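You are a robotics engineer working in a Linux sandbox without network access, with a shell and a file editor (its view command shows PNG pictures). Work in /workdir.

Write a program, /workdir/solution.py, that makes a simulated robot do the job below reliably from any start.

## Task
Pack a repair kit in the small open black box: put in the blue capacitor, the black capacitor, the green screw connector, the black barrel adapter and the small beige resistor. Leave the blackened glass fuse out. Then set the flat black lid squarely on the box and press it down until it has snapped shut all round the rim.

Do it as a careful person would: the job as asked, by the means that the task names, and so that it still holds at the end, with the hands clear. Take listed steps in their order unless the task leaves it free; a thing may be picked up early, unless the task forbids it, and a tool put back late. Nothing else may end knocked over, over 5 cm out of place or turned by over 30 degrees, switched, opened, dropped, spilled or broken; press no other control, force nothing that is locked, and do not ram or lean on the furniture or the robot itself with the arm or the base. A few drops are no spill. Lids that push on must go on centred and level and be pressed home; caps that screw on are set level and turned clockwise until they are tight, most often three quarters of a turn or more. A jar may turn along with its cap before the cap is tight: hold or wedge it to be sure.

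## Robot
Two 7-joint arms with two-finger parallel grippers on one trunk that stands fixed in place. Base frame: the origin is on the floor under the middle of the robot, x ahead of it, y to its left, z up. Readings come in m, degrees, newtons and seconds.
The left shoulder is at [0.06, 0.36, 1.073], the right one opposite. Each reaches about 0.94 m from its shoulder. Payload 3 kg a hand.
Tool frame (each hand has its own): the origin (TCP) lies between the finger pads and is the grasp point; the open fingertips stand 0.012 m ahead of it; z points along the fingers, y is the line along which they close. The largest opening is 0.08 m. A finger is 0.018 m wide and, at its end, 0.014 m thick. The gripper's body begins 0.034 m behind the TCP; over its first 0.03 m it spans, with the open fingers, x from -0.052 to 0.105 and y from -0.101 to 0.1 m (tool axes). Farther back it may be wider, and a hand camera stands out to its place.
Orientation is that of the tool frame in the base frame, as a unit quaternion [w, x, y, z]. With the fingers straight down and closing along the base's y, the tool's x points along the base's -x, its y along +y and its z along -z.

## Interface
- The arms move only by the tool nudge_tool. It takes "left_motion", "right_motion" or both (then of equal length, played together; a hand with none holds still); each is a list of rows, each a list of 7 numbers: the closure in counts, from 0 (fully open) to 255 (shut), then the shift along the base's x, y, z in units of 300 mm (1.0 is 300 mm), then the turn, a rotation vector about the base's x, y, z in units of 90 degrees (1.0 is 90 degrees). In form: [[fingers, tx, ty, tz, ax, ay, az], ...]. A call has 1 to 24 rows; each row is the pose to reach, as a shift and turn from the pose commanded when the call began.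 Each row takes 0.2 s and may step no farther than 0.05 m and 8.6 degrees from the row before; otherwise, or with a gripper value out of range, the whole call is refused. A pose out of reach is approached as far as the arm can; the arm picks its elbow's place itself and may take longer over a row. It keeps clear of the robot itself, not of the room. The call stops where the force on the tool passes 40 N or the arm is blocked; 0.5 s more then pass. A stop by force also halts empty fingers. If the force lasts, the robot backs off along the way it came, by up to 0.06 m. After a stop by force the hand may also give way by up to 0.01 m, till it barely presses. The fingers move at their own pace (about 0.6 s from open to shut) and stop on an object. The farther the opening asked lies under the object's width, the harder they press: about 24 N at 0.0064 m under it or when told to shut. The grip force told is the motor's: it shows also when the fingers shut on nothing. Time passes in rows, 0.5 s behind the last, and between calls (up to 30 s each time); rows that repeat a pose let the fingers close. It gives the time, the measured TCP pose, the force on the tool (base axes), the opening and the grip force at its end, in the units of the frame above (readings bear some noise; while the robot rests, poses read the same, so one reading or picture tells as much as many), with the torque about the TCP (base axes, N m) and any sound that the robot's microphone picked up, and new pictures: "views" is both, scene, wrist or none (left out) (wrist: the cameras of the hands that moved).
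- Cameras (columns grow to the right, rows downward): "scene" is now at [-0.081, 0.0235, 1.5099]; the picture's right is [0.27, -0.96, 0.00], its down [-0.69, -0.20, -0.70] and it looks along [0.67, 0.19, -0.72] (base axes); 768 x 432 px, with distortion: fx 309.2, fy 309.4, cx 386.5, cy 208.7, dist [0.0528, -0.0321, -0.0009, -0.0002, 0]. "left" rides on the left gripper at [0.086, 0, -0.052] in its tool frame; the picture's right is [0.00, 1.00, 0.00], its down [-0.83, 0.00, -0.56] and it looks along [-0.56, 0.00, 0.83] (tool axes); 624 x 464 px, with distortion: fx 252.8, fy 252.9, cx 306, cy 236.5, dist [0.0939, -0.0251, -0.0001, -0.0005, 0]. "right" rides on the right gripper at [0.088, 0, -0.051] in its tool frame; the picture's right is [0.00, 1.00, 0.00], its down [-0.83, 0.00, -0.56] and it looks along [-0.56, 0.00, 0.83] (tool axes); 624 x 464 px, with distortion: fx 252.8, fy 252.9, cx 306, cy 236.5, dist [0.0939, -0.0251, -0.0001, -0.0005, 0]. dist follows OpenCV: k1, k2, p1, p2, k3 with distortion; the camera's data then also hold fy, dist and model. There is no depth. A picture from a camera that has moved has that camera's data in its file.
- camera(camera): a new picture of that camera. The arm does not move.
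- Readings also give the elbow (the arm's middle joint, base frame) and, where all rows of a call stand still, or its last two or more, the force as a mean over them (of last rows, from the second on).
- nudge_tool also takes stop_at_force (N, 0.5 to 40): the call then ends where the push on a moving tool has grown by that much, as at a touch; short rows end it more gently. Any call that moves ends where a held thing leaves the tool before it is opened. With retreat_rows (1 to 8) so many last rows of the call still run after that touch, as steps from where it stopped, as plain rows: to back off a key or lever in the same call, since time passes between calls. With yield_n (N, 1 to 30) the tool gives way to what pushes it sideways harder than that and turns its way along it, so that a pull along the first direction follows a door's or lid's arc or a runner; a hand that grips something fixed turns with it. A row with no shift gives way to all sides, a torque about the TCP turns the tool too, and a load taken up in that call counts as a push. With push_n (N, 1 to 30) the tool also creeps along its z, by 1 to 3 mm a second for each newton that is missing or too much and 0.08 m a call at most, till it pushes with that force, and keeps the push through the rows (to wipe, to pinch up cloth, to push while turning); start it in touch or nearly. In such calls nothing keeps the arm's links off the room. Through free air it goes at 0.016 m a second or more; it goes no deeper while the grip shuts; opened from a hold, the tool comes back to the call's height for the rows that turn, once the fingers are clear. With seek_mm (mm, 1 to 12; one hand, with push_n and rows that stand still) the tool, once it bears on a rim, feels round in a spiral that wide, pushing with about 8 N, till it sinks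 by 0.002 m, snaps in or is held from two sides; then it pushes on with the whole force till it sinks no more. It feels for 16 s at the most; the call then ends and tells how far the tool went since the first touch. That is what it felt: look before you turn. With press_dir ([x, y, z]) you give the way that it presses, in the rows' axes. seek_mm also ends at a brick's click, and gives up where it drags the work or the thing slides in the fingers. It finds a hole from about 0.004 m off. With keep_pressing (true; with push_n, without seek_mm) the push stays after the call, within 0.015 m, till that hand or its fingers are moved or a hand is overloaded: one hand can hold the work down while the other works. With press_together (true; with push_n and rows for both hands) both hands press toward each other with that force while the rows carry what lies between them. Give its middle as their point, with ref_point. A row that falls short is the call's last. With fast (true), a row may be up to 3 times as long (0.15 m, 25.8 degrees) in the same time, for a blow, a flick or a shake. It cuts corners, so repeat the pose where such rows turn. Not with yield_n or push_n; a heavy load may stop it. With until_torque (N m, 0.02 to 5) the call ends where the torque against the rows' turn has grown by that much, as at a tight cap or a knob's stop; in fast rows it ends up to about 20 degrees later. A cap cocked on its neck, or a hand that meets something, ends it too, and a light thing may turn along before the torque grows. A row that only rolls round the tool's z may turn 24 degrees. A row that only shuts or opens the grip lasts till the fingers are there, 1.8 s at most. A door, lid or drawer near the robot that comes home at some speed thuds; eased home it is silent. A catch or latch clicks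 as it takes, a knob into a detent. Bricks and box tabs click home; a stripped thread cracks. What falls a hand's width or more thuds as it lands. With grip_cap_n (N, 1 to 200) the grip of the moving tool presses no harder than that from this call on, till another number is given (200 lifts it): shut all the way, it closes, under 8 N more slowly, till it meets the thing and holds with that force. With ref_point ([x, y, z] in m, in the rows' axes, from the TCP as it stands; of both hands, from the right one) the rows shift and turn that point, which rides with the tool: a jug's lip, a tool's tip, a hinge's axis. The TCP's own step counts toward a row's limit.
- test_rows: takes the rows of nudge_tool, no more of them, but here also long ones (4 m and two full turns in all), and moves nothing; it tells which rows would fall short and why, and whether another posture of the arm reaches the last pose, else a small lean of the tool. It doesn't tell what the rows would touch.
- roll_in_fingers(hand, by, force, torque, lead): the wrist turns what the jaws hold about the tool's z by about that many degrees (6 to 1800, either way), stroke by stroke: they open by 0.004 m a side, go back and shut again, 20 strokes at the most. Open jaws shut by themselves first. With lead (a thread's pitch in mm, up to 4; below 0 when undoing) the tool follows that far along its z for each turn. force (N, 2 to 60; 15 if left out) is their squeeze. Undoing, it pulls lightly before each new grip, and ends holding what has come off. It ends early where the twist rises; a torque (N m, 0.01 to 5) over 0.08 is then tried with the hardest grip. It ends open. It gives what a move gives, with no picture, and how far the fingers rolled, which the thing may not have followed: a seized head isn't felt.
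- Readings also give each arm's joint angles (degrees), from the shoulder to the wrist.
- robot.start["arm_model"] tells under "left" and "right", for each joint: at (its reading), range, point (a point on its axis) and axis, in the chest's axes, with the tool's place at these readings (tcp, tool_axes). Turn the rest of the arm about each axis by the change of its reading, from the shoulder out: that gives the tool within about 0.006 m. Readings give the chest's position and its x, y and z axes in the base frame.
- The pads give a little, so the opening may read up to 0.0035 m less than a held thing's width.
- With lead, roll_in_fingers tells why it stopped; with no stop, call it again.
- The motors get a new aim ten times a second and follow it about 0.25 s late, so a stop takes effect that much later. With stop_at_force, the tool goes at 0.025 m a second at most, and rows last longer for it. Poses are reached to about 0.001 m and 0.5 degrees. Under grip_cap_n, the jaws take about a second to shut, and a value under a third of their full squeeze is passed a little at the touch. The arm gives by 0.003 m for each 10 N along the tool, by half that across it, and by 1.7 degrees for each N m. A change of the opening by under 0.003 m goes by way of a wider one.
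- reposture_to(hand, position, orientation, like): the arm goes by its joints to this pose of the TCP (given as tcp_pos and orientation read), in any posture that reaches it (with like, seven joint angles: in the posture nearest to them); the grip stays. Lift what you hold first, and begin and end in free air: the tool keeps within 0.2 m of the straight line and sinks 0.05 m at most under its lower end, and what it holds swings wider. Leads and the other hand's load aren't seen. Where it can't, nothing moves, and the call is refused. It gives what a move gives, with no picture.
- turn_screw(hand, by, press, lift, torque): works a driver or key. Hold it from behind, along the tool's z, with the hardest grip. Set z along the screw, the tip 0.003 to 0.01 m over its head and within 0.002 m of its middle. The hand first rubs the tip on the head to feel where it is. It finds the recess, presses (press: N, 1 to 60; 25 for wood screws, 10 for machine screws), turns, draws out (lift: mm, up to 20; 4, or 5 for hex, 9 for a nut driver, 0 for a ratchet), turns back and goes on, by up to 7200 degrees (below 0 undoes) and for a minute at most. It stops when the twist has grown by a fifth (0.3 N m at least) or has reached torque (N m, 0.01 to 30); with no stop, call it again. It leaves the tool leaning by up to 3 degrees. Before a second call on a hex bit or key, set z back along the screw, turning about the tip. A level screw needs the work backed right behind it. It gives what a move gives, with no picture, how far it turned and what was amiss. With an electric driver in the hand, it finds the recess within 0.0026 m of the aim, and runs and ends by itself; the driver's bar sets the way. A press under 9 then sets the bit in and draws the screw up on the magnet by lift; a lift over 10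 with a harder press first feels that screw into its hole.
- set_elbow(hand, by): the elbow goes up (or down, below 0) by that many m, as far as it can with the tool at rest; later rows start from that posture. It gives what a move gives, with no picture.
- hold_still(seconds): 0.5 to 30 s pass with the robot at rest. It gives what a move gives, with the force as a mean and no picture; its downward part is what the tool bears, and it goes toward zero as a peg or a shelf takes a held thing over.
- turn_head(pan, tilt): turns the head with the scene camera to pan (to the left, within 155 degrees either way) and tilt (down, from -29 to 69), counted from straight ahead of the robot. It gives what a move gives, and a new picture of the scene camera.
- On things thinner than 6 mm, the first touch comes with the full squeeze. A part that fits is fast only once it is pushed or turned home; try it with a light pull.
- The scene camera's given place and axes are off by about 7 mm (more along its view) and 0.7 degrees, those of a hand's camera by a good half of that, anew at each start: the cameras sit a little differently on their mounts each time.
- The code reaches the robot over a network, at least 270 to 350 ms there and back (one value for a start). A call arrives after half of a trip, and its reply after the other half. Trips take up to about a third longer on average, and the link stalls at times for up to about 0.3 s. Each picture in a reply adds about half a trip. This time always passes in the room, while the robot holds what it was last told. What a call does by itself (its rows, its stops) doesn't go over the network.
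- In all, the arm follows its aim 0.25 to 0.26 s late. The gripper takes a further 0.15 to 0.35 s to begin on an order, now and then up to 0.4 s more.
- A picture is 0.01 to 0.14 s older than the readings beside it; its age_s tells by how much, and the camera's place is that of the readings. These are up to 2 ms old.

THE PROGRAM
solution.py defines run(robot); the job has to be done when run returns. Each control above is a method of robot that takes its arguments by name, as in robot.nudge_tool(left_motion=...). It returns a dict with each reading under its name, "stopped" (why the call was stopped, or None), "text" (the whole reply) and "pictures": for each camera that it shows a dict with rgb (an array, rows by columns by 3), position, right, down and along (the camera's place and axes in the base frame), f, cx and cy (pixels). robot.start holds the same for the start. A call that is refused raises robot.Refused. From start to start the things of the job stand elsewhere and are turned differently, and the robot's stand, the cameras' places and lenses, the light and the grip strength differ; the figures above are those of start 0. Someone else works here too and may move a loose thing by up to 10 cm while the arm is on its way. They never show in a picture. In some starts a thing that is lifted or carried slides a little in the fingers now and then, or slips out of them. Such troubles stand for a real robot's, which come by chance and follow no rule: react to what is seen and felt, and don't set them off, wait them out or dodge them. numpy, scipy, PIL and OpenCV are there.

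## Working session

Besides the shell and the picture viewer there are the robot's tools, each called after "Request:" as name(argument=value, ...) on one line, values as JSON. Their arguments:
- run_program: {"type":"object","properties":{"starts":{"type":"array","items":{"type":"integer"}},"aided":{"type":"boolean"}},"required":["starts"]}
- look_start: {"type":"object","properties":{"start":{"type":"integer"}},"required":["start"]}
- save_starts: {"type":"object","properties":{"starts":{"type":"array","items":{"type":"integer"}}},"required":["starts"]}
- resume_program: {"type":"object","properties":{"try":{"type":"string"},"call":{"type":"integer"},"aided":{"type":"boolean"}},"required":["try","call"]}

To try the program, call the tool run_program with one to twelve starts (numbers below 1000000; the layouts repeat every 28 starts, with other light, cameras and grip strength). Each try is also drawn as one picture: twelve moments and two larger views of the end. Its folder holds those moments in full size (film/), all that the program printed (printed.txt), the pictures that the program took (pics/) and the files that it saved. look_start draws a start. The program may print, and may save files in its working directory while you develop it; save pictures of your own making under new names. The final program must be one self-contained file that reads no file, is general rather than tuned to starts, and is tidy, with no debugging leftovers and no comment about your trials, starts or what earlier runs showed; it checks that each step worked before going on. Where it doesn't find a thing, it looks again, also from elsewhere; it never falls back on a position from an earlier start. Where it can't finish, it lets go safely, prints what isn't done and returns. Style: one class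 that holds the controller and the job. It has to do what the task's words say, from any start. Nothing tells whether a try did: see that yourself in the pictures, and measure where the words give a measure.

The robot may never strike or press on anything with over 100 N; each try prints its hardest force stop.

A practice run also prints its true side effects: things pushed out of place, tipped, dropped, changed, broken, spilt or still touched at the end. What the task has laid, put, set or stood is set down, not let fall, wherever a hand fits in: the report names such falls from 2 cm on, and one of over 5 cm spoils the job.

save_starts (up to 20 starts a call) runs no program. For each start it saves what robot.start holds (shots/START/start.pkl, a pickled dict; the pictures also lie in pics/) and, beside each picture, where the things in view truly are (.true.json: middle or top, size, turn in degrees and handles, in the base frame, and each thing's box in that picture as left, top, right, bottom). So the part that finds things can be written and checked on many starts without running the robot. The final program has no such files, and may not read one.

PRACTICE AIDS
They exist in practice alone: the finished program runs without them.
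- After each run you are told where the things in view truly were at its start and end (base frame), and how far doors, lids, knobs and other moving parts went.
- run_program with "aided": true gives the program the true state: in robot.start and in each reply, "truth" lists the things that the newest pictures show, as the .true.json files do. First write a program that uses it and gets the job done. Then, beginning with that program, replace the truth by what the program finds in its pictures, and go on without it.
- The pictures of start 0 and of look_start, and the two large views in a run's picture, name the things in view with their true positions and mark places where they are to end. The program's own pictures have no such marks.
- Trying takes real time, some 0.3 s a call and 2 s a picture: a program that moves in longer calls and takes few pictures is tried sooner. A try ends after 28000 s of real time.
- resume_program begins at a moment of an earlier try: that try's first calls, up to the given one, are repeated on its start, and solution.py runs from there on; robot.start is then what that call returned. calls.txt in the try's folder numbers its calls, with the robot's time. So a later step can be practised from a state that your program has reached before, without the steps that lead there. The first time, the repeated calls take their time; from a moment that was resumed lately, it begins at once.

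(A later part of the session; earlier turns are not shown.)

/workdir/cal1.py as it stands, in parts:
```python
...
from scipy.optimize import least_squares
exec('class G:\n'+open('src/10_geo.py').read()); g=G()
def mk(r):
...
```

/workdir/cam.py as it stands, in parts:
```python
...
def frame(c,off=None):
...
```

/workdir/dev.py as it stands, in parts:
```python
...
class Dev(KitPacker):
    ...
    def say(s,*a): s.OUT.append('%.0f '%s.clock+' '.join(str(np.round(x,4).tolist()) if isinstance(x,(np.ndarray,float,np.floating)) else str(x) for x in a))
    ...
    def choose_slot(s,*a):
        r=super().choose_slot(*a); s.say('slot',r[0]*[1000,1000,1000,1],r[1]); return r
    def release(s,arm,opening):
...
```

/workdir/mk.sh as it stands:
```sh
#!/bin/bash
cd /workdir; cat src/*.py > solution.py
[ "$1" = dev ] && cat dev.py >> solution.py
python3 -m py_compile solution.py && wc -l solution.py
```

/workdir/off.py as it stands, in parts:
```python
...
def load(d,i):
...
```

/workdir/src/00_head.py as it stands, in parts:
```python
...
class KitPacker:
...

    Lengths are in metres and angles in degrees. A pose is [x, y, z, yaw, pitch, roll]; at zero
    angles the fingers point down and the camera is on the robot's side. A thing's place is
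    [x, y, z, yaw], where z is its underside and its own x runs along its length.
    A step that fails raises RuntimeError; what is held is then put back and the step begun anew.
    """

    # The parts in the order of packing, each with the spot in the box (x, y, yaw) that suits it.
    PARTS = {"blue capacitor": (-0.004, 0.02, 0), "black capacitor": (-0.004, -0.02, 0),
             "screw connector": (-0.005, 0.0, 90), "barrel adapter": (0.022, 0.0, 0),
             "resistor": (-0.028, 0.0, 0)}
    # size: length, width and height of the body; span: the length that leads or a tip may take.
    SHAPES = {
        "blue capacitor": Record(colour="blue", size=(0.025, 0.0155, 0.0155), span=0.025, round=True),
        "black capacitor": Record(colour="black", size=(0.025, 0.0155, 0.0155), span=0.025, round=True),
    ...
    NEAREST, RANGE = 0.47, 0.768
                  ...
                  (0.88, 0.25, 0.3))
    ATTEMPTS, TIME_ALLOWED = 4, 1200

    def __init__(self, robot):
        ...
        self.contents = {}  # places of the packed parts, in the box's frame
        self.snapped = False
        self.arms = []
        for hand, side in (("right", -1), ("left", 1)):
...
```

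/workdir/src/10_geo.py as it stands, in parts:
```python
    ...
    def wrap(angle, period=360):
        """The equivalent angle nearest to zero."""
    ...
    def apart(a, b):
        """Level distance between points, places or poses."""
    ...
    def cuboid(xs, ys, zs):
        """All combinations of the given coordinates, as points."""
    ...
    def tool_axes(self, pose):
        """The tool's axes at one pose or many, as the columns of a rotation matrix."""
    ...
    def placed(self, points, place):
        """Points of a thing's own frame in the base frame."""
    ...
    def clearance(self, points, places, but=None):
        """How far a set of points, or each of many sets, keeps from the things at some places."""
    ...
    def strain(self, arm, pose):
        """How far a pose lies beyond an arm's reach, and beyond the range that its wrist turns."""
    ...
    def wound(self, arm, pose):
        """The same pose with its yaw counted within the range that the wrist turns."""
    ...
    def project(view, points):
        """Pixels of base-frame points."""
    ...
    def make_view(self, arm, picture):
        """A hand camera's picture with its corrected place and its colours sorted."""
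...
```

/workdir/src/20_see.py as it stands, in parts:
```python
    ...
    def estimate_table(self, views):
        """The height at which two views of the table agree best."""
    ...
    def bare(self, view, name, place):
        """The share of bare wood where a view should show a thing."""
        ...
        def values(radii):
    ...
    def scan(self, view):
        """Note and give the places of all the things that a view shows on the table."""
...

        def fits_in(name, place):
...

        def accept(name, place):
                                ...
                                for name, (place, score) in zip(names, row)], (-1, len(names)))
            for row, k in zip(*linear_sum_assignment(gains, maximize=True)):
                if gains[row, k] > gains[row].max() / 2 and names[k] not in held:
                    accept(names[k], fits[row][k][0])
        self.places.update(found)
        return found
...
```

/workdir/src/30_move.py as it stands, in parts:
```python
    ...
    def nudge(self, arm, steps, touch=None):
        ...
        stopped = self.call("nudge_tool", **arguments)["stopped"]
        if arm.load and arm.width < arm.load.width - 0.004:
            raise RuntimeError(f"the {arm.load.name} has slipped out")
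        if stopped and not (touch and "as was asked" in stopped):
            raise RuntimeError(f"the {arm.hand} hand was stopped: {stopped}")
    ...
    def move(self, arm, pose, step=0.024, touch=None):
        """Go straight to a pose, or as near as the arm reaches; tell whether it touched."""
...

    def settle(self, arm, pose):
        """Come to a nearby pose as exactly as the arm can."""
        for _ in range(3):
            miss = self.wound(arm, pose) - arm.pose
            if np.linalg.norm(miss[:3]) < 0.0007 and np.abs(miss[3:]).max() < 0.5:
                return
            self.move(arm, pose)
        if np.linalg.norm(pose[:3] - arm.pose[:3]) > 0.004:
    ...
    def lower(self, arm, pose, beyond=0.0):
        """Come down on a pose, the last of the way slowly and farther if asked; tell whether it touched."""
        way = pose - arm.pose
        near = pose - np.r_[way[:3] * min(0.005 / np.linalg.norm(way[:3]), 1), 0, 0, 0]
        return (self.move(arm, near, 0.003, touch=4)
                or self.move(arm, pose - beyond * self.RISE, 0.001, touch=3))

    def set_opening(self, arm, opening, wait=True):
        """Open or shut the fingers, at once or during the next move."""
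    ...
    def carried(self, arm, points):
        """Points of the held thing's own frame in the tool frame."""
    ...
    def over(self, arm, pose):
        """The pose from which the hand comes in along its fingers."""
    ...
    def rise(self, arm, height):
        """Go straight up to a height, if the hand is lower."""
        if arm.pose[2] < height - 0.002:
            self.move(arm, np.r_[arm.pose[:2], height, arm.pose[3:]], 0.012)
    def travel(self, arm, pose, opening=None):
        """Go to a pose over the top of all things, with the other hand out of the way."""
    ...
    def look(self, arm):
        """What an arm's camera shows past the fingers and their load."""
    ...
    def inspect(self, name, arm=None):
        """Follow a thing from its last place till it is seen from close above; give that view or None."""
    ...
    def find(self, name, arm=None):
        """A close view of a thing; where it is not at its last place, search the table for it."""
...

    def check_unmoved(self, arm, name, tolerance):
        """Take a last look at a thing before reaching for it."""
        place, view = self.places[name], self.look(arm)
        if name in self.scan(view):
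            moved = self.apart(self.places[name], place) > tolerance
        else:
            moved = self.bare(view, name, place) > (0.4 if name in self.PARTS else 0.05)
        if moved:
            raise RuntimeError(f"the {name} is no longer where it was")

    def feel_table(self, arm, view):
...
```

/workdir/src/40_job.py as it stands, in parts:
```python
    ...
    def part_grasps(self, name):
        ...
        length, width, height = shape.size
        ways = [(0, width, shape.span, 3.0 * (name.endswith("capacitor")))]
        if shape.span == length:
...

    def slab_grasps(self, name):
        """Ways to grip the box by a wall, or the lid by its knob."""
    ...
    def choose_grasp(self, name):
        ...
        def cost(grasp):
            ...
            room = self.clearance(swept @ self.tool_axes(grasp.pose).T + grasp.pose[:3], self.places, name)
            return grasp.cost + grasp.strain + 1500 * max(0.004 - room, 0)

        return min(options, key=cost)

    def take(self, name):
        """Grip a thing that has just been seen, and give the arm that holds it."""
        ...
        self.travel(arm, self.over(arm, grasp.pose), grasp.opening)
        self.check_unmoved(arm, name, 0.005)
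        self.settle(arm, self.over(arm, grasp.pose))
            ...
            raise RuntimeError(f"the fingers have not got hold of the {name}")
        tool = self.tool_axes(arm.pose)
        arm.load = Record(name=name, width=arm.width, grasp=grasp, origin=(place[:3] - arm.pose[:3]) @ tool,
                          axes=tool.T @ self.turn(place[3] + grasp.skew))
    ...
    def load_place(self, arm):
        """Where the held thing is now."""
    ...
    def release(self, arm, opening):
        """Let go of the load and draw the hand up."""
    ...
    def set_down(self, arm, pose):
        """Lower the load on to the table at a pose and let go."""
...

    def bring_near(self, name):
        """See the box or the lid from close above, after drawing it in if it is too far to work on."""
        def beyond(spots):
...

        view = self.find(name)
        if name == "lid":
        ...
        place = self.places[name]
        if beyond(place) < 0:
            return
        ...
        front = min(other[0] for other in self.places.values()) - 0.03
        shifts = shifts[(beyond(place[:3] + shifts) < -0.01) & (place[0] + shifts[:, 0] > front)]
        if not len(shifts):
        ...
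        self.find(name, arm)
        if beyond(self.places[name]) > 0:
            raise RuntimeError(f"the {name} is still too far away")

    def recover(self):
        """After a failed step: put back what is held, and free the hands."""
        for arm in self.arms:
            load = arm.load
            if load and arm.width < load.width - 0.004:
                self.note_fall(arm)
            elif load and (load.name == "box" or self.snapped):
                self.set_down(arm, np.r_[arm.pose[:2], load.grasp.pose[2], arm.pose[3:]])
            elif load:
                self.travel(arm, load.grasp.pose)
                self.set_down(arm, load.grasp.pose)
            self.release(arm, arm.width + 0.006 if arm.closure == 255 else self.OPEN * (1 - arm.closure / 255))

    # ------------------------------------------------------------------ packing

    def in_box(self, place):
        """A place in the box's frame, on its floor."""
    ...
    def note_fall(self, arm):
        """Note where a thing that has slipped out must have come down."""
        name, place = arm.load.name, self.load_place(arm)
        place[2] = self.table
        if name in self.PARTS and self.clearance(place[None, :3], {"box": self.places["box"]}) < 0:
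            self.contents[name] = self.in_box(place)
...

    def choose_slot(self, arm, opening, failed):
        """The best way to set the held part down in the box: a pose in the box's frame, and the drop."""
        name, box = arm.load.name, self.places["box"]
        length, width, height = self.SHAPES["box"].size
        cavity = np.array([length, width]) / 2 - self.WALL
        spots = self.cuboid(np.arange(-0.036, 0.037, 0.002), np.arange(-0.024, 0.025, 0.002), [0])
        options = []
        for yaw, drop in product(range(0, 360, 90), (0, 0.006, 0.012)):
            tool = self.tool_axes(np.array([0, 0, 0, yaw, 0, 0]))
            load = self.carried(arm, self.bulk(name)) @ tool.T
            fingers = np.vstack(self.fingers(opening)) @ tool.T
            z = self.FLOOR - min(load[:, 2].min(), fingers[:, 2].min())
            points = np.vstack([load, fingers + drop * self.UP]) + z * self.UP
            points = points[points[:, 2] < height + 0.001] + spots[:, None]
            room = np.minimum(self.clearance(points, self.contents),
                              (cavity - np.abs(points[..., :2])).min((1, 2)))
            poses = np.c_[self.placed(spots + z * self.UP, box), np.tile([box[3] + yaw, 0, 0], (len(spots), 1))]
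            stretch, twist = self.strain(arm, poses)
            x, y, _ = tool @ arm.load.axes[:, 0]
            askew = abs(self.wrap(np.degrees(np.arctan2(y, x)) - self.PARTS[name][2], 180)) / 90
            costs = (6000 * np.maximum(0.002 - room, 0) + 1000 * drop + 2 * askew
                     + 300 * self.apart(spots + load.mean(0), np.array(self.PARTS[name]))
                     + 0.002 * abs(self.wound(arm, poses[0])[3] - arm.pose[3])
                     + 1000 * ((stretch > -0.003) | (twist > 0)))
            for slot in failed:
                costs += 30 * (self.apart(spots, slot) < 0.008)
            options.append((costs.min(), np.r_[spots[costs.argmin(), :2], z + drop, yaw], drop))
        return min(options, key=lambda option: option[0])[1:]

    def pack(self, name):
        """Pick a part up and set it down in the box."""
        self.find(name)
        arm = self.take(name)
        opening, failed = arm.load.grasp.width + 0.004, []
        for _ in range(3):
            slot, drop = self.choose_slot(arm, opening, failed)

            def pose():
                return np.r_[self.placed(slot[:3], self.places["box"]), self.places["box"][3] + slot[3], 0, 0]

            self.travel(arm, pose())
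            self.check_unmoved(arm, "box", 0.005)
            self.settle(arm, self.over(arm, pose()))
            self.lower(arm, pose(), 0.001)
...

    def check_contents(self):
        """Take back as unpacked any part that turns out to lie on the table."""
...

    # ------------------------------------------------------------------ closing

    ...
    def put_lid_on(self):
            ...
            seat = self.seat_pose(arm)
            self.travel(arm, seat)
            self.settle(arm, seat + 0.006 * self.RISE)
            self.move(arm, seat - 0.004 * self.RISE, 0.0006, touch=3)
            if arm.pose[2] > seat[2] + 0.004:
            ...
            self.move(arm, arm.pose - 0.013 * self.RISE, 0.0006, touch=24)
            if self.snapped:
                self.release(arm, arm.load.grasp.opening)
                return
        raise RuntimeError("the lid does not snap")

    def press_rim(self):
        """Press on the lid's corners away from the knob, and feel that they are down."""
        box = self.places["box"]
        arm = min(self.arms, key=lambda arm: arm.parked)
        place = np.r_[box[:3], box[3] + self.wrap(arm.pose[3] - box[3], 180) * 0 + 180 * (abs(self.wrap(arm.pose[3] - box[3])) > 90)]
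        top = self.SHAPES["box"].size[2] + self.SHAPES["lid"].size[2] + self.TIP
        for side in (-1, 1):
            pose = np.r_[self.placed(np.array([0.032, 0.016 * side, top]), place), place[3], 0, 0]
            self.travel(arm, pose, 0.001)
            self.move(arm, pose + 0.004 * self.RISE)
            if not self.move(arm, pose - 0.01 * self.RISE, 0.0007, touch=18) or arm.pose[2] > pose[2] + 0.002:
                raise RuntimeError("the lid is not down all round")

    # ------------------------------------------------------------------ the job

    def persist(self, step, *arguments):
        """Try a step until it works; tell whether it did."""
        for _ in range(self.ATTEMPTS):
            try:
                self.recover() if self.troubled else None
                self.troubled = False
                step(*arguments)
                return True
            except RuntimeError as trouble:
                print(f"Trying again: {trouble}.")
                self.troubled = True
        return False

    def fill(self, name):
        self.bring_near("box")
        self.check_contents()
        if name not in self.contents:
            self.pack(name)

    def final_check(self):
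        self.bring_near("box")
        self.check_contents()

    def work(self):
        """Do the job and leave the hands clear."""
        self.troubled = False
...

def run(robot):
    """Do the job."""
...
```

```bash
cd /workdir; cat runs/015_start4/trace.txt | cut -c1-220; cat runs/015_start4/calls.txt | cut -c1-140 | head -170; nproc
```

```text
13 calib right True [0.2474, -0.3599, -5.5117]
24   call [] stopped in row 3 (right hand): the force 3 [0.7088, -0.2138, 0.7525, 162.8642, 0.1754, -0.374] [0.0, 0.3, -0.2] 0.0205
28   call [] stopped in row 8 (right hand): the force 2.5 [0.7087, -0.2135, 0.7524, 162.8642, 0.1754, -0.374] [-0.4, 0.1, 0.3] 0.0205
28 table 0.7459 0.7401
28   scan 2 lid:e-1.4,-0.3,-0.1 blue :e-1.3,3.7,0.0 screw:e-0.4,2.3,-8.0 black:e-0.7,1.4,0.0 barre:e-1.5,6.1,0.0
28   scan 2 lid:e-1.1,-0.8,0.0 blue :e-1.2,1.6,-3.0 screw:e-0.8,0.7,1.0 resis:e-2.1,1.1,5.0 fuse:879,-29,90 black:e-0.5,-1.7,0.0 barre:e-2.2,4.4,0.0
47 calib left True [0.3274, 0.5645, -3.1468]
47   scan 4 lid:e0.8,-0.7,-0.0 box:e-0.5,-0.7,-0.1 blue :e0.7,1.3,0.0 screw:e2.8,1.6,1.0 resis:e0.4,0.5,-4.0 fuse:e1.3,-4.8,0.0 black:e1.4,-0.0,-3.0 barre:e0.8,4.9,0.0
47   scan 4 lid:e0.9,-0.9,-0.0 screw:e1.1,1.6,1.0 fuse:e1.2,-4.7,0.0
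52   scan 5 box:e0.8,-1.0,-0.1 lid:e2.5,-1.6,-0.1 barre:e1.6,3.8,0.0
56   scan 6 blue :e0.9,-0.3,0.0 screw:e2.0,0.0,1.0 resis:e0.2,-0.6,5.0 black:e1.8,-1.5,0.0
56 grasp blue capacitor left [0.7009, 0.1867, 0.7558, 180.0, 0.0, 0.0] skew 0 open 0.036 w 0.025
60   scan 7 blue :e0.7,-0.2,0.0 black:e1.9,-1.7,0.0
70 took blue capacitor 0.0242 [0.1179, 0.6834, 0.05]
70 slot [-4.0, 20.0, 19.8315, 270.0] 0
76   scan 8 box:e0.9,-1.4,-0.2 lid:e3.0,-0.6,-0.1 barre:e2.1,5.3,0.0
85 release left blue capacitor [0.5613, -0.0224, 0.7597, -85.3801, -0.1685, 0.1554]
94   scan 9 box:e0.7,-1.2,-0.1 lid:e2.3,-1.6,-0.1 barre:e1.8,4.2,0.0
99   scan 10 screw:e1.0,-0.1,1.0 black:e0.8,-1.1,0.0
99 grasp black capacitor left [0.7908, 0.1869, 0.7558, 180.0, 0.0, 0.0] skew 0 open 0.036 w 0.025
102   scan 11 screw:e0.8,-0.4,1.0 black:e0.4,-1.2,0.0
113 took black capacitor 0.0245 [-0.1266, -0.5593, -0.45]
113 slot [-4.0, -20.0, 19.3316, 270.0] 0
120   scan 12 box:e1.0,-0.5,-0.1 lid:e2.5,0.6,-0.0 barre:e2.3,5.7,0.0
128   call [] stopped in row 7 (left hand): the force  3 [0.5645, -0.0605, 0.7586, -85.0561, -0.0844, 0.0775] [0.3, -0.2, 0.1] 0.0245
128 release left black capacitor [0.5645, -0.0605, 0.7586, -85.0561, -0.0844, 0.0775]
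137   scan 13 box:e0.8,-1.2,-0.1 lid:e2.2,-1.5,-0.1 barre:e1.8,4.3,0.0
142   scan 14 screw:e0.9,-1.0,1.0
142 grasp screw connector left [0.7979, 0.233, 0.7536, 270.0, 0.0, 0.0] skew 0 open 0.021 w 0.01
147   scan 15 screw:e1.1,-0.2,1.0
158 took screw connector 0.0092 [0.3226, 0.6701, -0.1]
158 slot [-4.0, 0.0, 17.4981, 270.0] 0
166   scan 16 lid:e3.3,-0.9,-0.1 box:e1.1,-1.2,-0.2 barre:e1.7,5.8,0.0
175 release left screw connector [0.563, -0.0415, 0.7573, -84.7328, 0.3312, -0.147]
184   scan 17 box:e0.7,-1.0,-0.1 lid:e2.1,-1.5,-0.1 barre:e1.7,4.5,0.0
186   scan 18 box:e-1.9,-0.9,-0.3 lid:e1.2,-1.8,-0.1 barre:e0.7,4.0,0.0
186 grasp barrel adapter left [0.6607, -0.034, 0.7544, 270.0, 0.0, 0.0] skew 0 open 0.0237 w 0.0127
192   scan 19 box:e-1.3,-0.9,-0.0 lid:e1.0,-0.2,-0.2 barre:e0.9,5.6,0.0
203 took barrel adapter 0.012 [-0.0041, -0.0899, 0.05]
203 slot [24.0, 0.0, 18.418, 180.0] 0
208   scan 20 box:e-0.9,-0.8,-0.4
216   call [] stopped in row 3 (left hand): the force  3 [0.5896, -0.0398, 0.7649, -175.4137, -0.2199, -0.2382] [0.8, -0.2, 1.9] 0.012
216 release left barrel adapter [0.5896, -0.0398, 0.7649, -175.4137, -0.2199, -0.2382]
223   scan 21 box:e1.3,-1.2,0.2 lid:e2.4,-1.8,-0.1
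227   scan 22 resis:e1.0,-1.4,2.0
227 grasp resistor left [0.646, 0.2106, 0.7536, 261.0, 0.0, 0.0] skew 0 open 0.02 w 0.009
232   scan 23 resis:e1.1,-0.1,2.0
244 took resistor 0.0083 [-0.4226, -0.143, 0.4]
244 slot [-28.0, 0.0, 17.9151, 0.0] 0
250   scan 24 box:e2.2,-0.0,0.0 lid:e1.8,-0.8,0.7
258 release left resistor [0.5408, -0.0437, 0.7581, 4.2423, 0.1103, 0.1188]
271   scan 25 box:e0.5,-0.8,-0.5 lid:e2.3,-1.5,-0.1
280   scan 26 lid:e-1.3,-0.6,-0.1 fuse:e-1.2,2.9,0.0
280 grasp lid right [0.7237, -0.1205, 0.7571, -0.0606, 0.0, 0.0] skew 0 open 0.035 w 0.023
289   scan 27 lid:e0.4,-0.4,-0.1
297   call [] stopped in row 9 (right hand): the force 3 [0.7242, -0.12, 0.7562, -0.2292, -0.1146, 0.0002] [0.4, -0.5, -0.2] 0.035
299 took lid 0.0229 [0.1062, -0.1697, 0.3]
302 lid in hand [-1.1843, 0.1363, -0.1656] [-0.0052, 0.0832, -0.8303]
302 seat [0.5415, -0.0448, 0.7902, 4.2157, -0.1979, -0.0034]
305   scan 29 box:e-0.9,-0.2,-0.5
305 seat [0.5401, -0.0442, 0.7902, 4.146, -0.1979, -0.0034]
312   call [] stopped in row 11 (right hand): the forc 3 [0.5399, -0.0438, 0.7917, 4.3568, -0.3436, -0.0131] [-0.3, 0.3, 0.3] 0.0229
317   call ['heard: snap'] stopped in row 22 (right hand): the forc 24 [0.5406, -0.0436, 0.7902, 4.3559, -0.4669, 0.2117] [-0.4, 0.8, 0.9] 0.0229
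317 release right lid [0.5406, -0.0436, 0.7902, 4.3559, -0.4669, 0.2117]
327   call [] stopped in row 20 (right hand): the forc 18 [0.6007, -0.0554, 0.7895, 4.4714, -0.1101, -0.119] [-0.3, 0.0, 0.7] 0.0
336   call [] stopped in row 20 (right hand): the forc 18 [0.5965, -0.0229, 0.7897, 4.4714, -0.1101, -0.119] [0.5, 0.4, 1.0] 0.0
1 2.6 s nudge_tool
2 8.3 s nudge_tool
3 10.1 s nudge_tool
4 10.5 s camera
5 12.9 s nudge_tool
6 13.2 s camera
7 16.6 s nudge_tool
8 16.9 s camera
9 22.8 s nudge_tool
10 24.3 s nudge_tool
11 25.3 s nudge_tool
12 27.8 s nudge_tool
13 32.8 s nudge_tool
14 36.2 s nudge_tool
15 41.8 s nudge_tool
16 44.2 s nudge_tool
17 44.5 s camera
18 47.0 s nudge_tool
19 47.3 s camera
20 52.1 s nudge_tool
21 52.5 s camera
22 55.9 s nudge_tool
23 56.2 s camera
24 60.1 s nudge_tool
25 60.4 s camera
26 62.2 s nudge_tool
27 63.2 s nudge_tool
28 66.5 s nudge_tool
29 68.5 s nudge_tool
30 69.9 s nudge_tool
31 71.7 s nudge_tool
32 75.7 s nudge_tool
33 76.1 s camera
34 77.6 s nudge_tool
35 78.6 s nudge_tool
36 79.7 s nudge_tool
37 82.9 s nudge_tool
38 85.0 s nudge_tool
39 86.6 s nudge_tool
40 88.3 s nudge_tool
41 89.3 s nudge_tool
42 94.0 s nudge_tool
43 94.3 s camera
44 98.9 s nudge_tool
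45 99.3 s camera
46 102.5 s nudge_tool
47 102.8 s camera
48 105.5 s nudge_tool
49 106.6 s nudge_tool
50 109.8 s nudge_tool
51 111.8 s nudge_tool
52 113.3 s nudge_tool
53 115.1 s nudge_tool
54 120.4 s nudge_tool
55 120.7 s camera
56 122.2 s nudge_tool
57 125.4 s nudge_tool
58 127.9 s nudge_tool
59 129.6 s nudge_tool
60 131.2 s nudge_tool
61 132.2 s nudge_tool
62 136.9 s nudge_tool
63 137.3 s camera
64 141.6 s nudge_tool
65 142.0 s camera
66 146.9 s nudge_tool
67 147.3 s camera
68 149.0 s nudge_tool
69 150.1 s nudge_tool
70 151.1 s nudge_tool
71 154.6 s nudge_tool
72 156.6 s nudge_tool
73 158.0 s nudge_tool
74 160.1 s nudge_tool
75 165.5 s nudge_tool
76 165.8 s camera
77 167.3 s nudge_tool
78 168.4 s nudge_tool
79 169.4 s nudge_tool
80 172.7 s nudge_tool
81 174.9 s nudge_tool
82 176.3 s nudge_tool
83 178.0 s nudge_tool
84 179.0 s nudge_tool
85 183.6 s nudge_tool
86 183.9 s camera
87 186.3 s nudge_tool
88 186.6 s camera
89 192.1 s nudge_tool
90 192.4 s camera
91 194.1 s nudge_tool
92 195.1 s nudge_tool
93 196.2 s nudge_tool
94 199.6 s nudge_tool
95 201.4 s nudge_tool
96 202.8 s nudge_tool
97 205.1 s nudge_tool
98 208.5 s nudge_tool
99 208.8 s camera
100 210.5 s nudge_tool
101 211.6 s nudge_tool
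102 214.8 s nudge_tool
103 216.3 s nudge_tool
104 218.1 s nudge_tool
105 219.6 s nudge_tool
106 220.6 s nudge_tool
107 223.2 s nudge_tool
108 223.5 s camera
109 227.0 s nudge_tool
110 227.3 s camera
111 232.4 s nudge_tool
112 232.7 s camera
113 234.7 s nudge_tool
114 235.8 s nudge_tool
115 236.8 s nudge_tool
116 240.3 s nudge_tool
117 242.2 s nudge_tool
118 243.6 s nudge_tool
119 246.0 s nudge_tool
120 250.4 s nudge_tool
121 250.7 s camera
122 252.2 s nudge_tool
123 253.2 s nudge_tool
124 256.4 s nudge_tool
125 258.5 s nudge_tool
126 260.0 s nudge_tool
127 261.7 s nudge_tool
128 262.7 s nudge_tool
129 268.4 s nudge_tool
130 270.9 s nudge_tool
131 271.3 s camera
132 276.2 s nudge_tool
133 280.0 s nudge_tool
134 280.3 s camera
135 287.0 s nudge_tool
136 289.0 s nudge_tool
137 289.3 s camera
138 290.9 s nudge_tool
139 294.1 s nudge_tool
140 296.7 s nudge_tool
141 297.7 s nudge_tool
142 299.1 s nudge_tool
143 300.8 s nudge_tool
144 301.8 s nudge_tool
145 302.1 s camera
146 305.3 s nudge_tool
147 305.6 s camera
148 307.7 s nudge_tool
149 308.8 s nudge_tool
150 311.9 s nudge_tool
151 317.1 s nudge_tool
152 318.9 s nudge_tool
153 320.1 s nudge_tool
154 321.6 s nudge_tool
155 322.6 s nudge_tool
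156 327.4 s nudge_tool
157 328.6 s nudge_tool
158 329.8 s nudge_tool
159 330.8 s nudge_tool
160 335.6 s nudge_tool
161 337.3 s nudge_tool
162 341.5 s nudge_tool
2
```

```bash
cd /workdir; ls shots/4 shots/4/pics; python3 - <<'E'
import json,glob
for f in sorted(glob.glob('shots/4/pics/*scene*.true.json')+glob.glob('shots/4/*scene*.true.json')):
    for t in json.load(open(f)) if isinstance(json.load(open(f)),list) else json.load(open(f)).values():
        print(t)
E
python3 - <<'E'
from off import *
L=pickle.load(open('runs/015_start1/log.pkl','rb')); ims=[]
for i,n in ((38,'resistor'),(39,'resistor'),(34,'barrel adapter'),(35,'barrel adapter'),(12,'black capacitor'),(19,'screw connector')):
    k,a,r=load(L,i); v=k.make_view(a,r['pic']); k.scan(v); p=k.places[n]
    s=np.linspace(-0.03,0.03,400); g=k.placed(k.cuboid(s,s,[0.005]),p)
    px=k.project(v,g).reshape(400,400,2).astype(np.float32)
    im=cv2.remap(r['pic']['rgb'][...,::-1],px[...,0],px[...,1],cv2.INTER_CUBIC)
    for t in range(-30,31,5): cv2.line(im,(0,int((t+30)/60*400)),(12 if t%10 else 24,int((t+30)/60*400)),(0,255,255))
    ims.append(im)
cv2.imwrite('tmp/a.png',np.vstack([np.hstack(ims[:3]),np.hstack(ims[3:])]))
E
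```

```text
shots/4:
pics
start.pkl

shots/4/pics:
000_left.json
000_left.png
000_left.true.json
000_right.json
000_right.png
000_right.true.json
000_scene.json
000_scene.png
000_scene.true.json
0.0
[{'name': 'capacitor', 'centre': [0.7, 0.187, 0.748], 'size': [0.016, 0.016, 0.025], 'yaw': 0.0, 'tilt': 90, 'foot_top_z': [0.738, 0.758], 'box': [242, 214, 252, 221]}, {'name': 'project box', 'centre': [0.566, -0.04, 0.756], 'size': [0.1, 0.068, 0.033], 'yaw': -175.0, 'tilt': 0, 'foot_top_z': [0.74, 0.773], 'box': [317, 216, 351, 256]}, {'name': 'capacitor', 'centre': [0.79, 0.188, 0.748], 'size': [0.016, 0.016, 0.025], 'yaw': 0.0, 'tilt': 90, 'foot_top_z': [0.738, 0.758], 'box': [242, 193, 252, 199]}, {'name': 'screw connector', 'centre': [0.797, 0.234, 0.745], 'size': [0.016, 0.01, 0.011], 'yaw': 89.0, 'tilt': 0, 'foot_top_z': [0.74, 0.751], 'box': [227, 195, 234, 200]}, {'name': 'barrel adapter', 'centre': [0.66, -0.038, 0.746], 'size': [0.013, 0.013, 0.036], 'yaw': 0.0, 'tilt': 90, 'foot_top_z': [0.739, 0.754], 'box': [322, 211, 335, 217]}, {'name': 'small resistor', 'centre': [0.645, 0.212, 0.744], 'size': [0.034, 0.009, 0.009], 'yaw': 79.0, 'tilt': 0, 'foot_top_z': [0.74, 0.749], 'box': [231, 232, 244, 237]}, {'name': 'project box lid', 'centre': [0.75, -0.12, 0.744], 'size': [0.1, 0.068, 0.009], 'yaw': 0.0, 'tilt': 0, 'foot_top_z': [0.74, 0.749], 'box': [338, 177, 365, 202]}, {'name': 'blackened fuse', 'centre': [0.88, -0.03, 0.743], 'size': [0.006, 0.006, 0.032], 'yaw': 0.0, 'tilt': 90, 'foot_top_z': [0.739, 0.747]}]
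```

View /workdir/tmp/a.png

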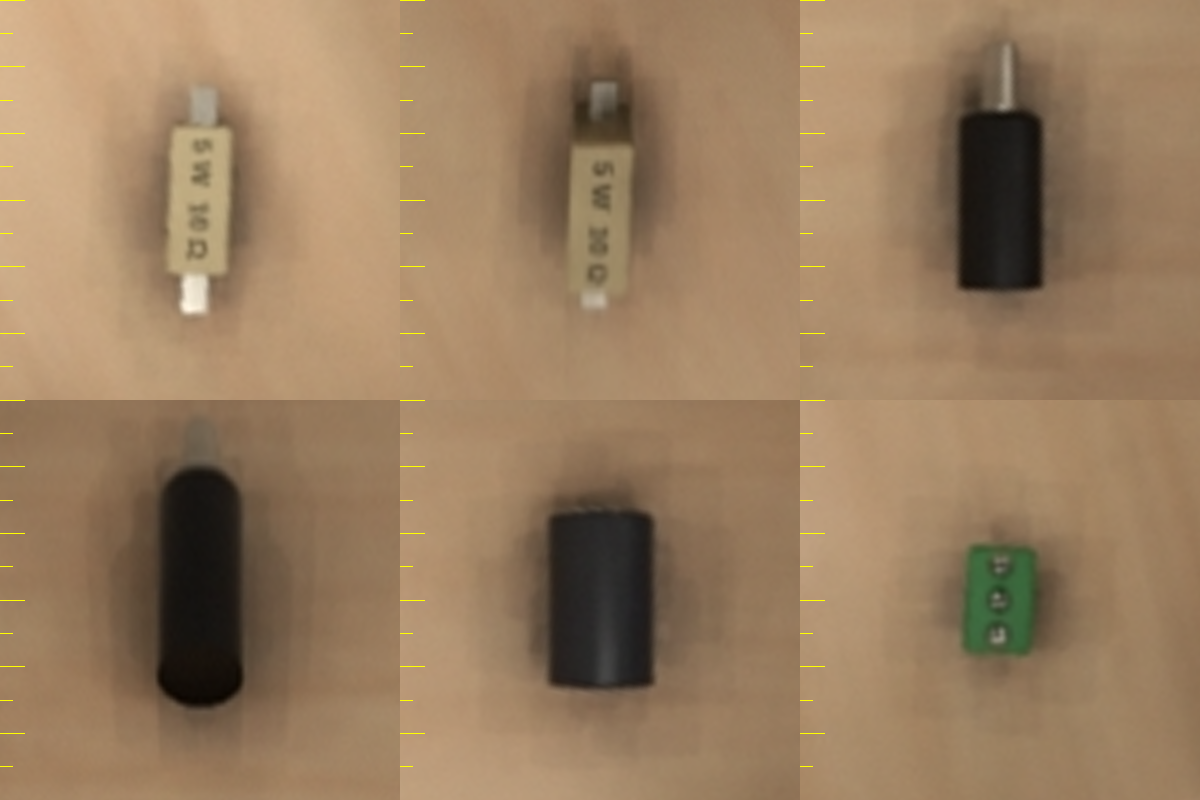

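```bash
cd /workdir; cp -r src src_015; python3 - <<'E'
import re
def sub(f,a,b):
    s=open(f).read(); assert s.count(a)==1,(f,a,s.count(a)); open(f,'w').write(s.replace(a,b))
H,G,S,M,J=['src/'+x for x in ('00_head.py','10_geo.py','20_see.py','30_move.py','40_job.py')]
sub(H,'''    PARTS = {"blue capacitor": (-0.004, 0.02, 0), "black capacitor": (-0.004, -0.02, 0),
             "screw connector": (-0.005, 0.0, 90), "barrel adapter": (0.022, 0.0, 0),
             "resistor": (-0.028, 0.0, 0)}''','''    PARTS = {"blue capacitor": (-0.003, 0.02, 0), "black capacitor": (-0.003, -0.02, 0),
             "screw connector": (-0.004, 0.0, 90), "barrel adapter": (0.022, 0.0, 0),
             "resistor": (-0.027, 0.0, 0)}''')
sub(H,'ATTEMPTS, TIME_ALLOWED = 4, 1200','ATTEMPTS, TIME_ALLOWED = 5, 1200')
sub(H,'''        self.snapped = False
''','''        self.missed = []    # poses at which a grip has failed
        self.troubled = self.box_ready = self.snapped = False
''')
sub(S,'''            for row, k in zip(*linear_sum_assignment(gains, maximize=True)):
                if gains[row, k] > gains[row].max() / 2 and names[k] not in held:
                    accept(names[k], fits[row][k][0])
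''','''            pairs = zip(*linear_sum_assignment(gains, maximize=True))
            for row, k in sorted(pairs, key=lambda pair: -gains[pair]):
                name, place = names[k], fits[row][k][0]
                if gains[row, k] > gains[row].max() / 2 and name not in held and fits_in(name, place):
                    accept(name, place)
''')
sub(M,'''        if arm.load and arm.width < arm.load.width - 0.004:
            raise RuntimeError(f"the {arm.load.name} has slipped out")
''','''        if arm.load and arm.width < arm.load.width / 2:
            name = arm.load.name
            self.note_fall(arm)
            raise RuntimeError(f"the {name} has slipped out")
''')
sub(M,'''    def settle(self, arm, pose):
        """Come to a nearby pose as exactly as the arm can."""
        for _ in range(3):
            miss = self.wound(arm, pose) - arm.pose
            if np.linalg.norm(miss[:3]) < 0.0007 and np.abs(miss[3:]).max() < 0.5:
                return
''','''    def settle(self, arm, pose, tolerance):
        """Come to a nearby pose, to within a level distance if the arm can."""
        for _ in range(3):
            if self.apart(pose, arm.pose) < tolerance and abs(self.wrap(pose[3] - arm.pose[3])) < 700 * tolerance:
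                return
''')
sub(M,'''        """Come down on a pose, the last of the way slowly and farther if asked; tell whether it touched."""
        way = pose - arm.pose
        near = pose - np.r_[way[:3] * min(0.005 / np.linalg.norm(way[:3]), 1), 0, 0, 0]
        return (self.move(arm, near, 0.003, touch=4)
                or self.move(arm, pose - beyond * self.RISE, 0.001, touch=3))
''','''        """Come down on a pose, or feel the way to some depth beyond it; tell whether it touched."""
        if not beyond:
            return self.move(arm, pose, 0.0035, touch=4)
        way = pose - arm.pose
        near = pose - np.r_[way[:3] * min(0.004 / np.linalg.norm(way[:3]), 1), 0, 0, 0]
        return self.lower(arm, near) or self.move(arm, pose - beyond * self.RISE, 0.001, touch=3)
''')
sub(M,'if arm.pose[2] < height - 0.002:','if arm.pose[2] < height - 0.004:')
sub(M,'''    def check_unmoved(self, arm, name, tolerance):
        """Take a last look at a thing before reaching for it."""
        place, view = self.places[name], self.look(arm)
        if name in self.scan(view):
            moved = self.apart(self.places[name], place) > tolerance
        else:
            moved = self.bare(view, name, place) > (0.4 if name in self.PARTS else 0.05)
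        if moved:
            raise RuntimeError(f"the {name} is no longer where it was")
''','''    def has_shifted(self, arm, name):
        """Take a last look at a thing before reaching for it; tell whether it now lies elsewhere."""
        place, view = self.places[name], self.look(arm)
        if name in self.scan(view):
            return self.apart(self.places[name], place) > 0.005
        if self.bare(view, name, place) > (0.4 if name in self.PARTS else 0.05):
            raise RuntimeError(f"the {name} is no longer where it was")
        return False
''')
s=open(J).read()
def cut(a,b,new):
    global s
    i=s.index(a); j=s.index(b,i); s=s[:i]+new+s[j:]
cut('        ways = [(0, width','    def slab_grasps','''        ways = [(skew, skew, width, shape.span, abs(skew) / 8 + 3 * name.endswith("capacitor"))
                for skew in (0, 12, -12, 24, -24, 36, -36)]
        if shape.span == length:
            ways.append((90, 0, length, width, 1))
        for (angle, skew, gap, side, cost), flip, pitch, back in product(
                ways, (0, 180), (0, 12, 24, 35, 45), (0, 0.3)):
            yaw, lean, slant = place[3] + angle + flip, np.radians(pitch), np.radians(abs(skew))
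            ahead = 0.006 * np.sin(lean) + back * min(side, length)
            lift = max(0.0015, height / 2 - 0.004) + self.TIP * np.cos(lean) + 0.009 * np.sin(lean)
            spot = self.placed(np.array([ahead, 0, lift]), np.r_[place[:3], yaw])
            yield Record(pose=np.r_[spot, yaw, pitch, 0], width=gap, skew=skew, feel=0.0,
                         opening=gap * np.cos(slant) + min(side, length) * np.sin(slant) + 0.011,
                         cost=cost + pitch / 15 + 10 * back)

''')
cut('            return grasp.cost + grasp.strain + 1500','        return min(options, key=cost)','''            misses = sum(self.apart(grasp.pose, pose) < 0.005 and abs(self.wrap(grasp.pose[3] - pose[3], 180)) < 8
                         for pose in self.missed)
            return grasp.cost + grasp.strain + 1500 * max(0.004 - room, 0) + 2 * misses

''')
cut('''        self.check_unmoved(arm, name, 0.005)''','        tool = self.tool_axes(arm.pose)\n        arm.load = ','''        if self.has_shifted(arm, name):
            raise RuntimeError(f"the {name} has been moved")
        self.settle(arm, self.over(arm, grasp.pose), 0.002)
        self.missed.append(grasp.pose)
        if self.lower(arm, grasp.pose, grasp.feel):
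            if arm.pose[2] > grasp.pose[2] + 0.005:
                raise RuntimeError(f"something is in the way of the {name}")
            self.move(arm, arm.pose + 0.001 * self.RISE)
        self.set_opening(arm, 0)
        if not max(grasp.width - 0.004, 0.0008) < arm.width < grasp.width + 0.002:
            raise RuntimeError(f"the fingers have not got hold of the {name}")
        self.missed.pop()
''')
cut('    def recover(self)','    # ------------------------------------------------------------------ packing','''    def recover(self):
        """After a failed step: put back what is held, and free the hand."""
        self.box_ready = False
        arm = min(self.arms, key=lambda arm: arm.parked)
        if arm.load and (arm.load.name == "box" or self.snapped):
            self.set_down(arm, np.r_[arm.pose[:2], arm.load.grasp.pose[2], arm.pose[3:]])
        elif arm.load:
            self.travel(arm, arm.load.grasp.pose)
            self.set_down(arm, arm.load.grasp.pose)
        else:
            self.release(arm, arm.width + 0.006 * (arm.closure == 255))
        self.troubled = False

''')
cut('''        place[2] = self.table
        if name in self.PARTS and''','''        if name in self.PARTS and''','''        place[2], arm.load = self.table, None
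''')
cut('    def choose_slot','    def check_contents','''    def choose_slot(self, arm, opening, failed):
        """The best place of the hand, in the box's frame, for setting the held part down."""
        name, box = arm.load.name, self.places["box"]
        length, width, height = self.SHAPES["box"].size
        cavity = np.array([length, width]) / 2 - self.WALL
        spots = self.cuboid(np.arange(-0.036, 0.0361, 0.0015), np.arange(-0.024, 0.0241, 0.002), [0])
        options = []
        for yaw in range(0, 360, 90):
            tool = self.tool_axes(np.array([0, 0, 0, yaw, 0, 0]))
            body, bulk = (self.carried(arm, points) @ tool.T for points in (self.body(name), self.bulk(name)))
            fingers = np.vstack(self.fingers(opening)) @ tool.T
            slots = spots + (self.FLOOR - min(body[:, 2].min(), fingers[:, 2].min())) * self.UP
            fingers = fingers[fingers[:, 2] + slots[0, 2] < height + 0.001]
            to_walls = (cavity - np.abs(np.vstack([bulk, fingers]) + slots[:, None])[..., :2]).min((1, 2))
            to_parts = self.clearance(np.vstack([body, fingers]) + slots[:, None], self.contents)
            poses = np.c_[self.placed(slots, box), np.tile([box[3] + yaw, 0, 0], (len(slots), 1))]
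            stretch, twist = self.strain(arm, poses)
            x, y, _ = tool @ arm.load.axes[:, 0]
            askew = abs(self.wrap(np.degrees(np.arctan2(y, x)) - self.PARTS[name][2], 180)) / 90
            costs = (6000 * np.maximum(0.0025 * (1 + len(failed)) - to_walls, 0)
                     + 1500 * np.maximum(0.002 - to_parts, 0) + 2 * askew
                     + 300 * self.apart(slots + body.mean(0), np.array(self.PARTS[name]))
                     + 0.002 * abs(self.wound(arm, poses[0])[3] - arm.pose[3])
                     + 1000 * ((stretch > -0.003) | (twist > 0)))
            for slot in failed:
                costs += 3000 * np.maximum(0.005 * len(failed) - self.apart(slots, slot), 0)
            options.append((costs.min(), np.r_[slots[costs.argmin()], yaw]))
        return min(options, key=lambda option: option[0])[1]

    def slot_pose(self, slot):
        """The pose of the hand at a place in the box's frame."""
        box = self.places["box"]
        return np.r_[self.placed(slot[:3], box), box[3] + slot[3], 0, 0]

    def pack(self, name):
        """Pick a part up and set it down in the box, as deep as the fingers get in."""
        if not self.box_ready:
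            self.look_over_box()
        if name in self.contents:
            return
        self.find(name)
        arm = self.take(name)
        opening, failed = arm.load.grasp.width + 0.004, []
        highest = min(self.SHAPES["box"].size[2] - self.FLOOR - self.SHAPES[name].size[2], 0.017)
        for _ in range(4):
            slot = self.choose_slot(arm, opening, failed)
            self.travel(arm, self.slot_pose(slot))
            if self.has_shifted(arm, "box"):
                if self.beyond_range("box", self.places["box"]) > 0:
                    raise RuntimeError("the box has been moved out of reach")
                continue
            pose = self.slot_pose(slot)
            self.settle(arm, self.over(arm, pose), 0.001)
            self.lower(arm, pose, 0.001)
            if arm.pose[2] - pose[2] < highest:
                self.contents[name] = self.in_box(self.load_place(arm))
                del self.places[name]
                self.release(arm, opening)
                return
            failed.append(slot)
        raise RuntimeError(f"the {name} finds no free spot in the box")

''')
cut('    def check_contents','    # ------------------------------------------------------------------ closing','''    def look_over_box(self):
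        """Have the box within reach, and count as unpacked any part that lies on the table."""
        self.bring_near("box")
        for name in self.contents.keys() & self.places.keys():
            if self.inspect(name):
                del self.contents[name]
            else:
                del self.places[name]
        self.box_ready = True

''')
cut('    def bring_near','        view = self.find(name)','''    def beyond_range(self, name, spots):
        """How much too far away spots are for the box, which both hands need, or for the lid."""
        ranges = [self.apart(spots, arm.shoulder) - self.RANGE for arm in self.arms]
        return np.max(ranges, axis=0) if name == "box" else np.min(ranges, axis=0) - 0.03

    def bring_near(self, name):
        """See the box or the lid from close above, after drawing it in if it is too far to work on."""
''')
s=s.replace('if beyond(place) < 0','if self.beyond_range(name, place) < 0').replace('(beyond(place[:3] + shifts) < -0.01)','(self.beyond_range(name, place[:3] + shifts) < -0.01)').replace('if beyond(self.places[name]) > 0','if self.beyond_range(name, self.places[name]) > 0')
s=s.replace('''            self.check_unmoved(arm, "box", 0.005)
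            seat''','''            if self.has_shifted(arm, "box"):
                raise RuntimeError("the box has been moved")
            seat''').replace('self.settle(arm, seat + 0.006 * self.RISE)','self.settle(arm, seat + 0.006 * self.RISE, 0.0006)')
s=s.replace('''            self.travel(arm, seat)
            self.settle''','''            self.travel(arm, seat)
            self.move(arm, seat + 0.006 * self.RISE)
            self.settle''')
cut('    def press_rim','def run(robot)','''    def press_rim(self):
        """Press on the lid's corners away from the knob, and feel that they are down."""
        arm, lid = min(self.arms, key=lambda arm: arm.parked), self.places["lid"]
        for side in (-1, 1):
            spot = np.array([0.032, 0.016 * side, self.SHAPES["lid"].size[2] + self.TIP])
            pose = np.r_[self.placed(spot, lid), arm.pose[3], 0, 0]
            self.travel(arm, pose, 0.001)
            self.move(arm, pose + 0.003 * self.RISE)
            touched = self.move(arm, pose - 0.01 * self.RISE, 0.001, touch=16)
            if not touched or arm.pose[2] > pose[2] + 0.002:
                raise RuntimeError("the lid is not down all round")

    # ------------------------------------------------------------------ the job

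    def persist(self, step, *arguments):
        """Try a step until it works; tell whether it did."""
        for _ in range(self.ATTEMPTS):
            try:
                if self.troubled:
                    self.recover()
                step(*arguments)
                return True
            except RuntimeError as trouble:
                print(f"Setback: {trouble}.")
                self.troubled = True
        return False

    def fill_box(self):
        """Pack all the parts; tell whether they are in."""
        for _ in range(2):
            for name in self.PARTS:
                if name not in self.contents:
                    self.persist(self.pack, name)
            if self.persist(self.look_over_box) and len(self.contents) == len(self.PARTS):
                return True
        return False

    def work(self):
        """Do the job and leave the hands clear."""
        views = [self.make_view(arm, self.robot.start["pictures"][arm.hand]) for arm in self.arms]
        self.table = self.estimate_table(views)
        try:
            closed = (self.persist(self.explore) and self.fill_box()
                      and self.persist(self.put_lid_on) and self.persist(self.press_rim))
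        except TimeoutError as trouble:
            print(f"Giving up: {trouble}.")
            closed, self.troubled = False, True
        self.deadline = np.inf
        for arm in self.arms:
            self.persist(self.park, arm)
        for name in self.PARTS.keys() - self.contents.keys():
            print(f"Not done: the {name} is not in the box.")
        print("The kit is packed and the lid is shut." if closed else "Not done: the lid is not shut.")


''')
s=s.replace('''            if self.snapped:
                self.release(arm, arm.load.grasp.opening)''','''            if self.snapped:
                self.places["lid"] = np.r_[self.places["box"][:2], self.table + self.SHAPES["box"].size[2],
                                           self.load_place(arm)[3]]
                self.release(arm, arm.load.grasp.opening)''')
open(J,'w').write(s)
sub('dev.py',"s.say('slot',r[0]*[1000,1000,1000,1],r[1])","s.say('slot',r*[1000,1000,1000,1])")
E
./mk.sh dev; timeout 500 python3 p2.py 2>&1 | tail -20
```

```text
1086 solution.py
   odd _start3 survey screw connector [ 3.  5. 23.] [ 0.692  0.218  0.74  75.   ]
   MISSED _start7 small resistor
   MISSED _start8 project box
('barrel adapter', False) 24 [-0.4  5.5  0. ] [1.6 6.1 0. ]
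('barrel adapter', True) 20 [0.9 4.7 0. ] [2.1 8.2 3. ]
('black capacitor', False) 23 [ 0.6 -0.5  0. ] [2.2 1.8 0. ]
('black capacitor', True) 20 [ 1.1 -0.4  0. ] [3.2 3.8 0. ]
('blue capacitor', False) 22 [0.1 0.6 0. ] [1.6 1.9 0. ]
('blue capacitor', True) 20 [0.7 1.1 0. ] [2.7 6.  3. ]
('box', False) 24 [ 0.  -0.5 -0. ] [1.9 1.8 0.6]
('box', True) 13 [ 0.9 -0.9  0. ] [1.9 1.9 0.5]
('fuse', False) 5 [0.4 2.3 0. ] [102.1 163.1  25.2]
('fuse', True) 20 [ 1.5 -2.8  0. ] [3.3 7.7 0. ]
('lid', False) 58 [-0.3 -0.4 -0.1] [1.9 1.9 0.3]
('lid', True) 20 [ 0.7 -0.8 -0.1] [2.7 2.9 0.6]
('resistor', False) 14 [ 0.2 -0.2  1. ] [1.5 2.2 3. ]
('resistor', True) 17 [1.1 0.5 1. ] [3.7 4.2 9. ]
('screw connector', False) 15 [ 0.6 -0.2  0. ] [ 1.2  1.5 11.6]
('screw connector', True) 15 [-0.   0.4 -2. ] [ 3.5  3.3 21. ]
0.4774952282000002
```

Request:
run_program(starts=[1], aided=true)

```text
start 1: the program ran to its end; ended at 338 s after 159 calls; force stops 0; side effects: none; picture: runs/016_start1/film.png
truly, at the start (base frame, m): capacitor middle [0.7, 0.137, 0.748], turned 0.0 degrees; project box middle [0.867, 0.095, 0.756], turned -82.0 degrees; capacitor middle [0.79, 0.138, 0.748], turned 0.0 degrees; screw connector middle [0.549, 0.25, 0.745], turned 162.0 degrees; barrel adapter middle [0.66, -0.088, 0.746], turned 0.0 degrees; small resistor middle [0.629, 0.113, 0.744], turned 150.0 degrees; project box lid middle [0.75, -0.17, 0.744], turned 0.0 degrees; blackened fuse middle [0.88, -0.08, 0.743], turned 0.0 degrees; microfibre cloth middle [0.761, 0.471, 0.743]
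truly, at the end (base frame, m): capacitor middle [0.686, 0.022, 0.752], turned -171.0 degrees; project box middle [0.708, 0.029, 0.756], turned -82.0 degrees; capacitor middle [0.73, 0.028, 0.752], turned 9.0 degrees; screw connector middle [0.707, 0.023, 0.749], turned -169.0 degrees; barrel adapter middle [0.707, 0.047, 0.751], turned 3.0 degrees; small resistor middle [0.713, -0.001, 0.748], turned -82.0 degrees; microfibre cloth middle [0.761, 0.471, 0.743]
Setback: the box is no longer where it was.
Setback: the screw connector has slipped out.
The kit is packed and the lid is shut.
clock 338 cpu 22 pics 35
```

Request:
run_program(starts=[24], aided=true)

```text
start 24: the program ran to its end; ended at 280 s after 122 calls; force stops 0; side effects: none; picture: runs/017_start24/film.png
truly, at the start (base frame, m): capacitor middle [0.75, 0.187, 0.748], turned 0.0 degrees; project box middle [0.615, -0.053, 0.756], turned -145.0 degrees; capacitor middle [0.84, 0.188, 0.748], turned 0.0 degrees; screw connector middle [0.594, 0.267, 0.745], turned -63.0 degrees; barrel adapter middle [0.71, -0.038, 0.746], turned 0.0 degrees; small resistor middle [0.95, 0.249, 0.744], turned 130.0 degrees; project box lid middle [0.8, -0.12, 0.744], turned 0.0 degrees; blackened fuse middle [0.93, -0.03, 0.743], turned 0.0 degrees
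truly, at the end (base frame, m): capacitor middle [0.602, -0.041, 0.752], turned 126.0 degrees; project box middle [0.616, -0.053, 0.756], turned -144.0 degrees; capacitor middle [0.624, -0.071, 0.752], turned 126.0 degrees; screw connector middle [0.613, -0.059, 0.749], turned -54.0 degrees; barrel adapter middle [0.627, -0.043, 0.754], turned -58.0 degrees; small resistor middle [0.592, -0.069, 0.748], turned -144.0 degrees; project box lid middle [0.616, -0.053, 0.778], turned 35.0 degrees; microfibre cloth middle [0.811, 0.521, 0.743]
The kit is packed and the lid is shut.
clock 280 cpu 20 pics 26
```

```bash
cd /workdir; ls -la --time-style=full-iso runs | tail -4
```

```text
drwxr-xr-x  4 agent agent 4096 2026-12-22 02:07:59.430168851 +0000 015_start1
drwxr-xr-x  4 agent agent 4096 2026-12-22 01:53:29.518168851 +0000 015_start4
drwxr-xr-x  4 agent agent 4096 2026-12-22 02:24:19.334168851 +0000 016_start1
drwxr-xr-x  4 agent agent 4096 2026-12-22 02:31:43.458168851 +0000 017_start24
```

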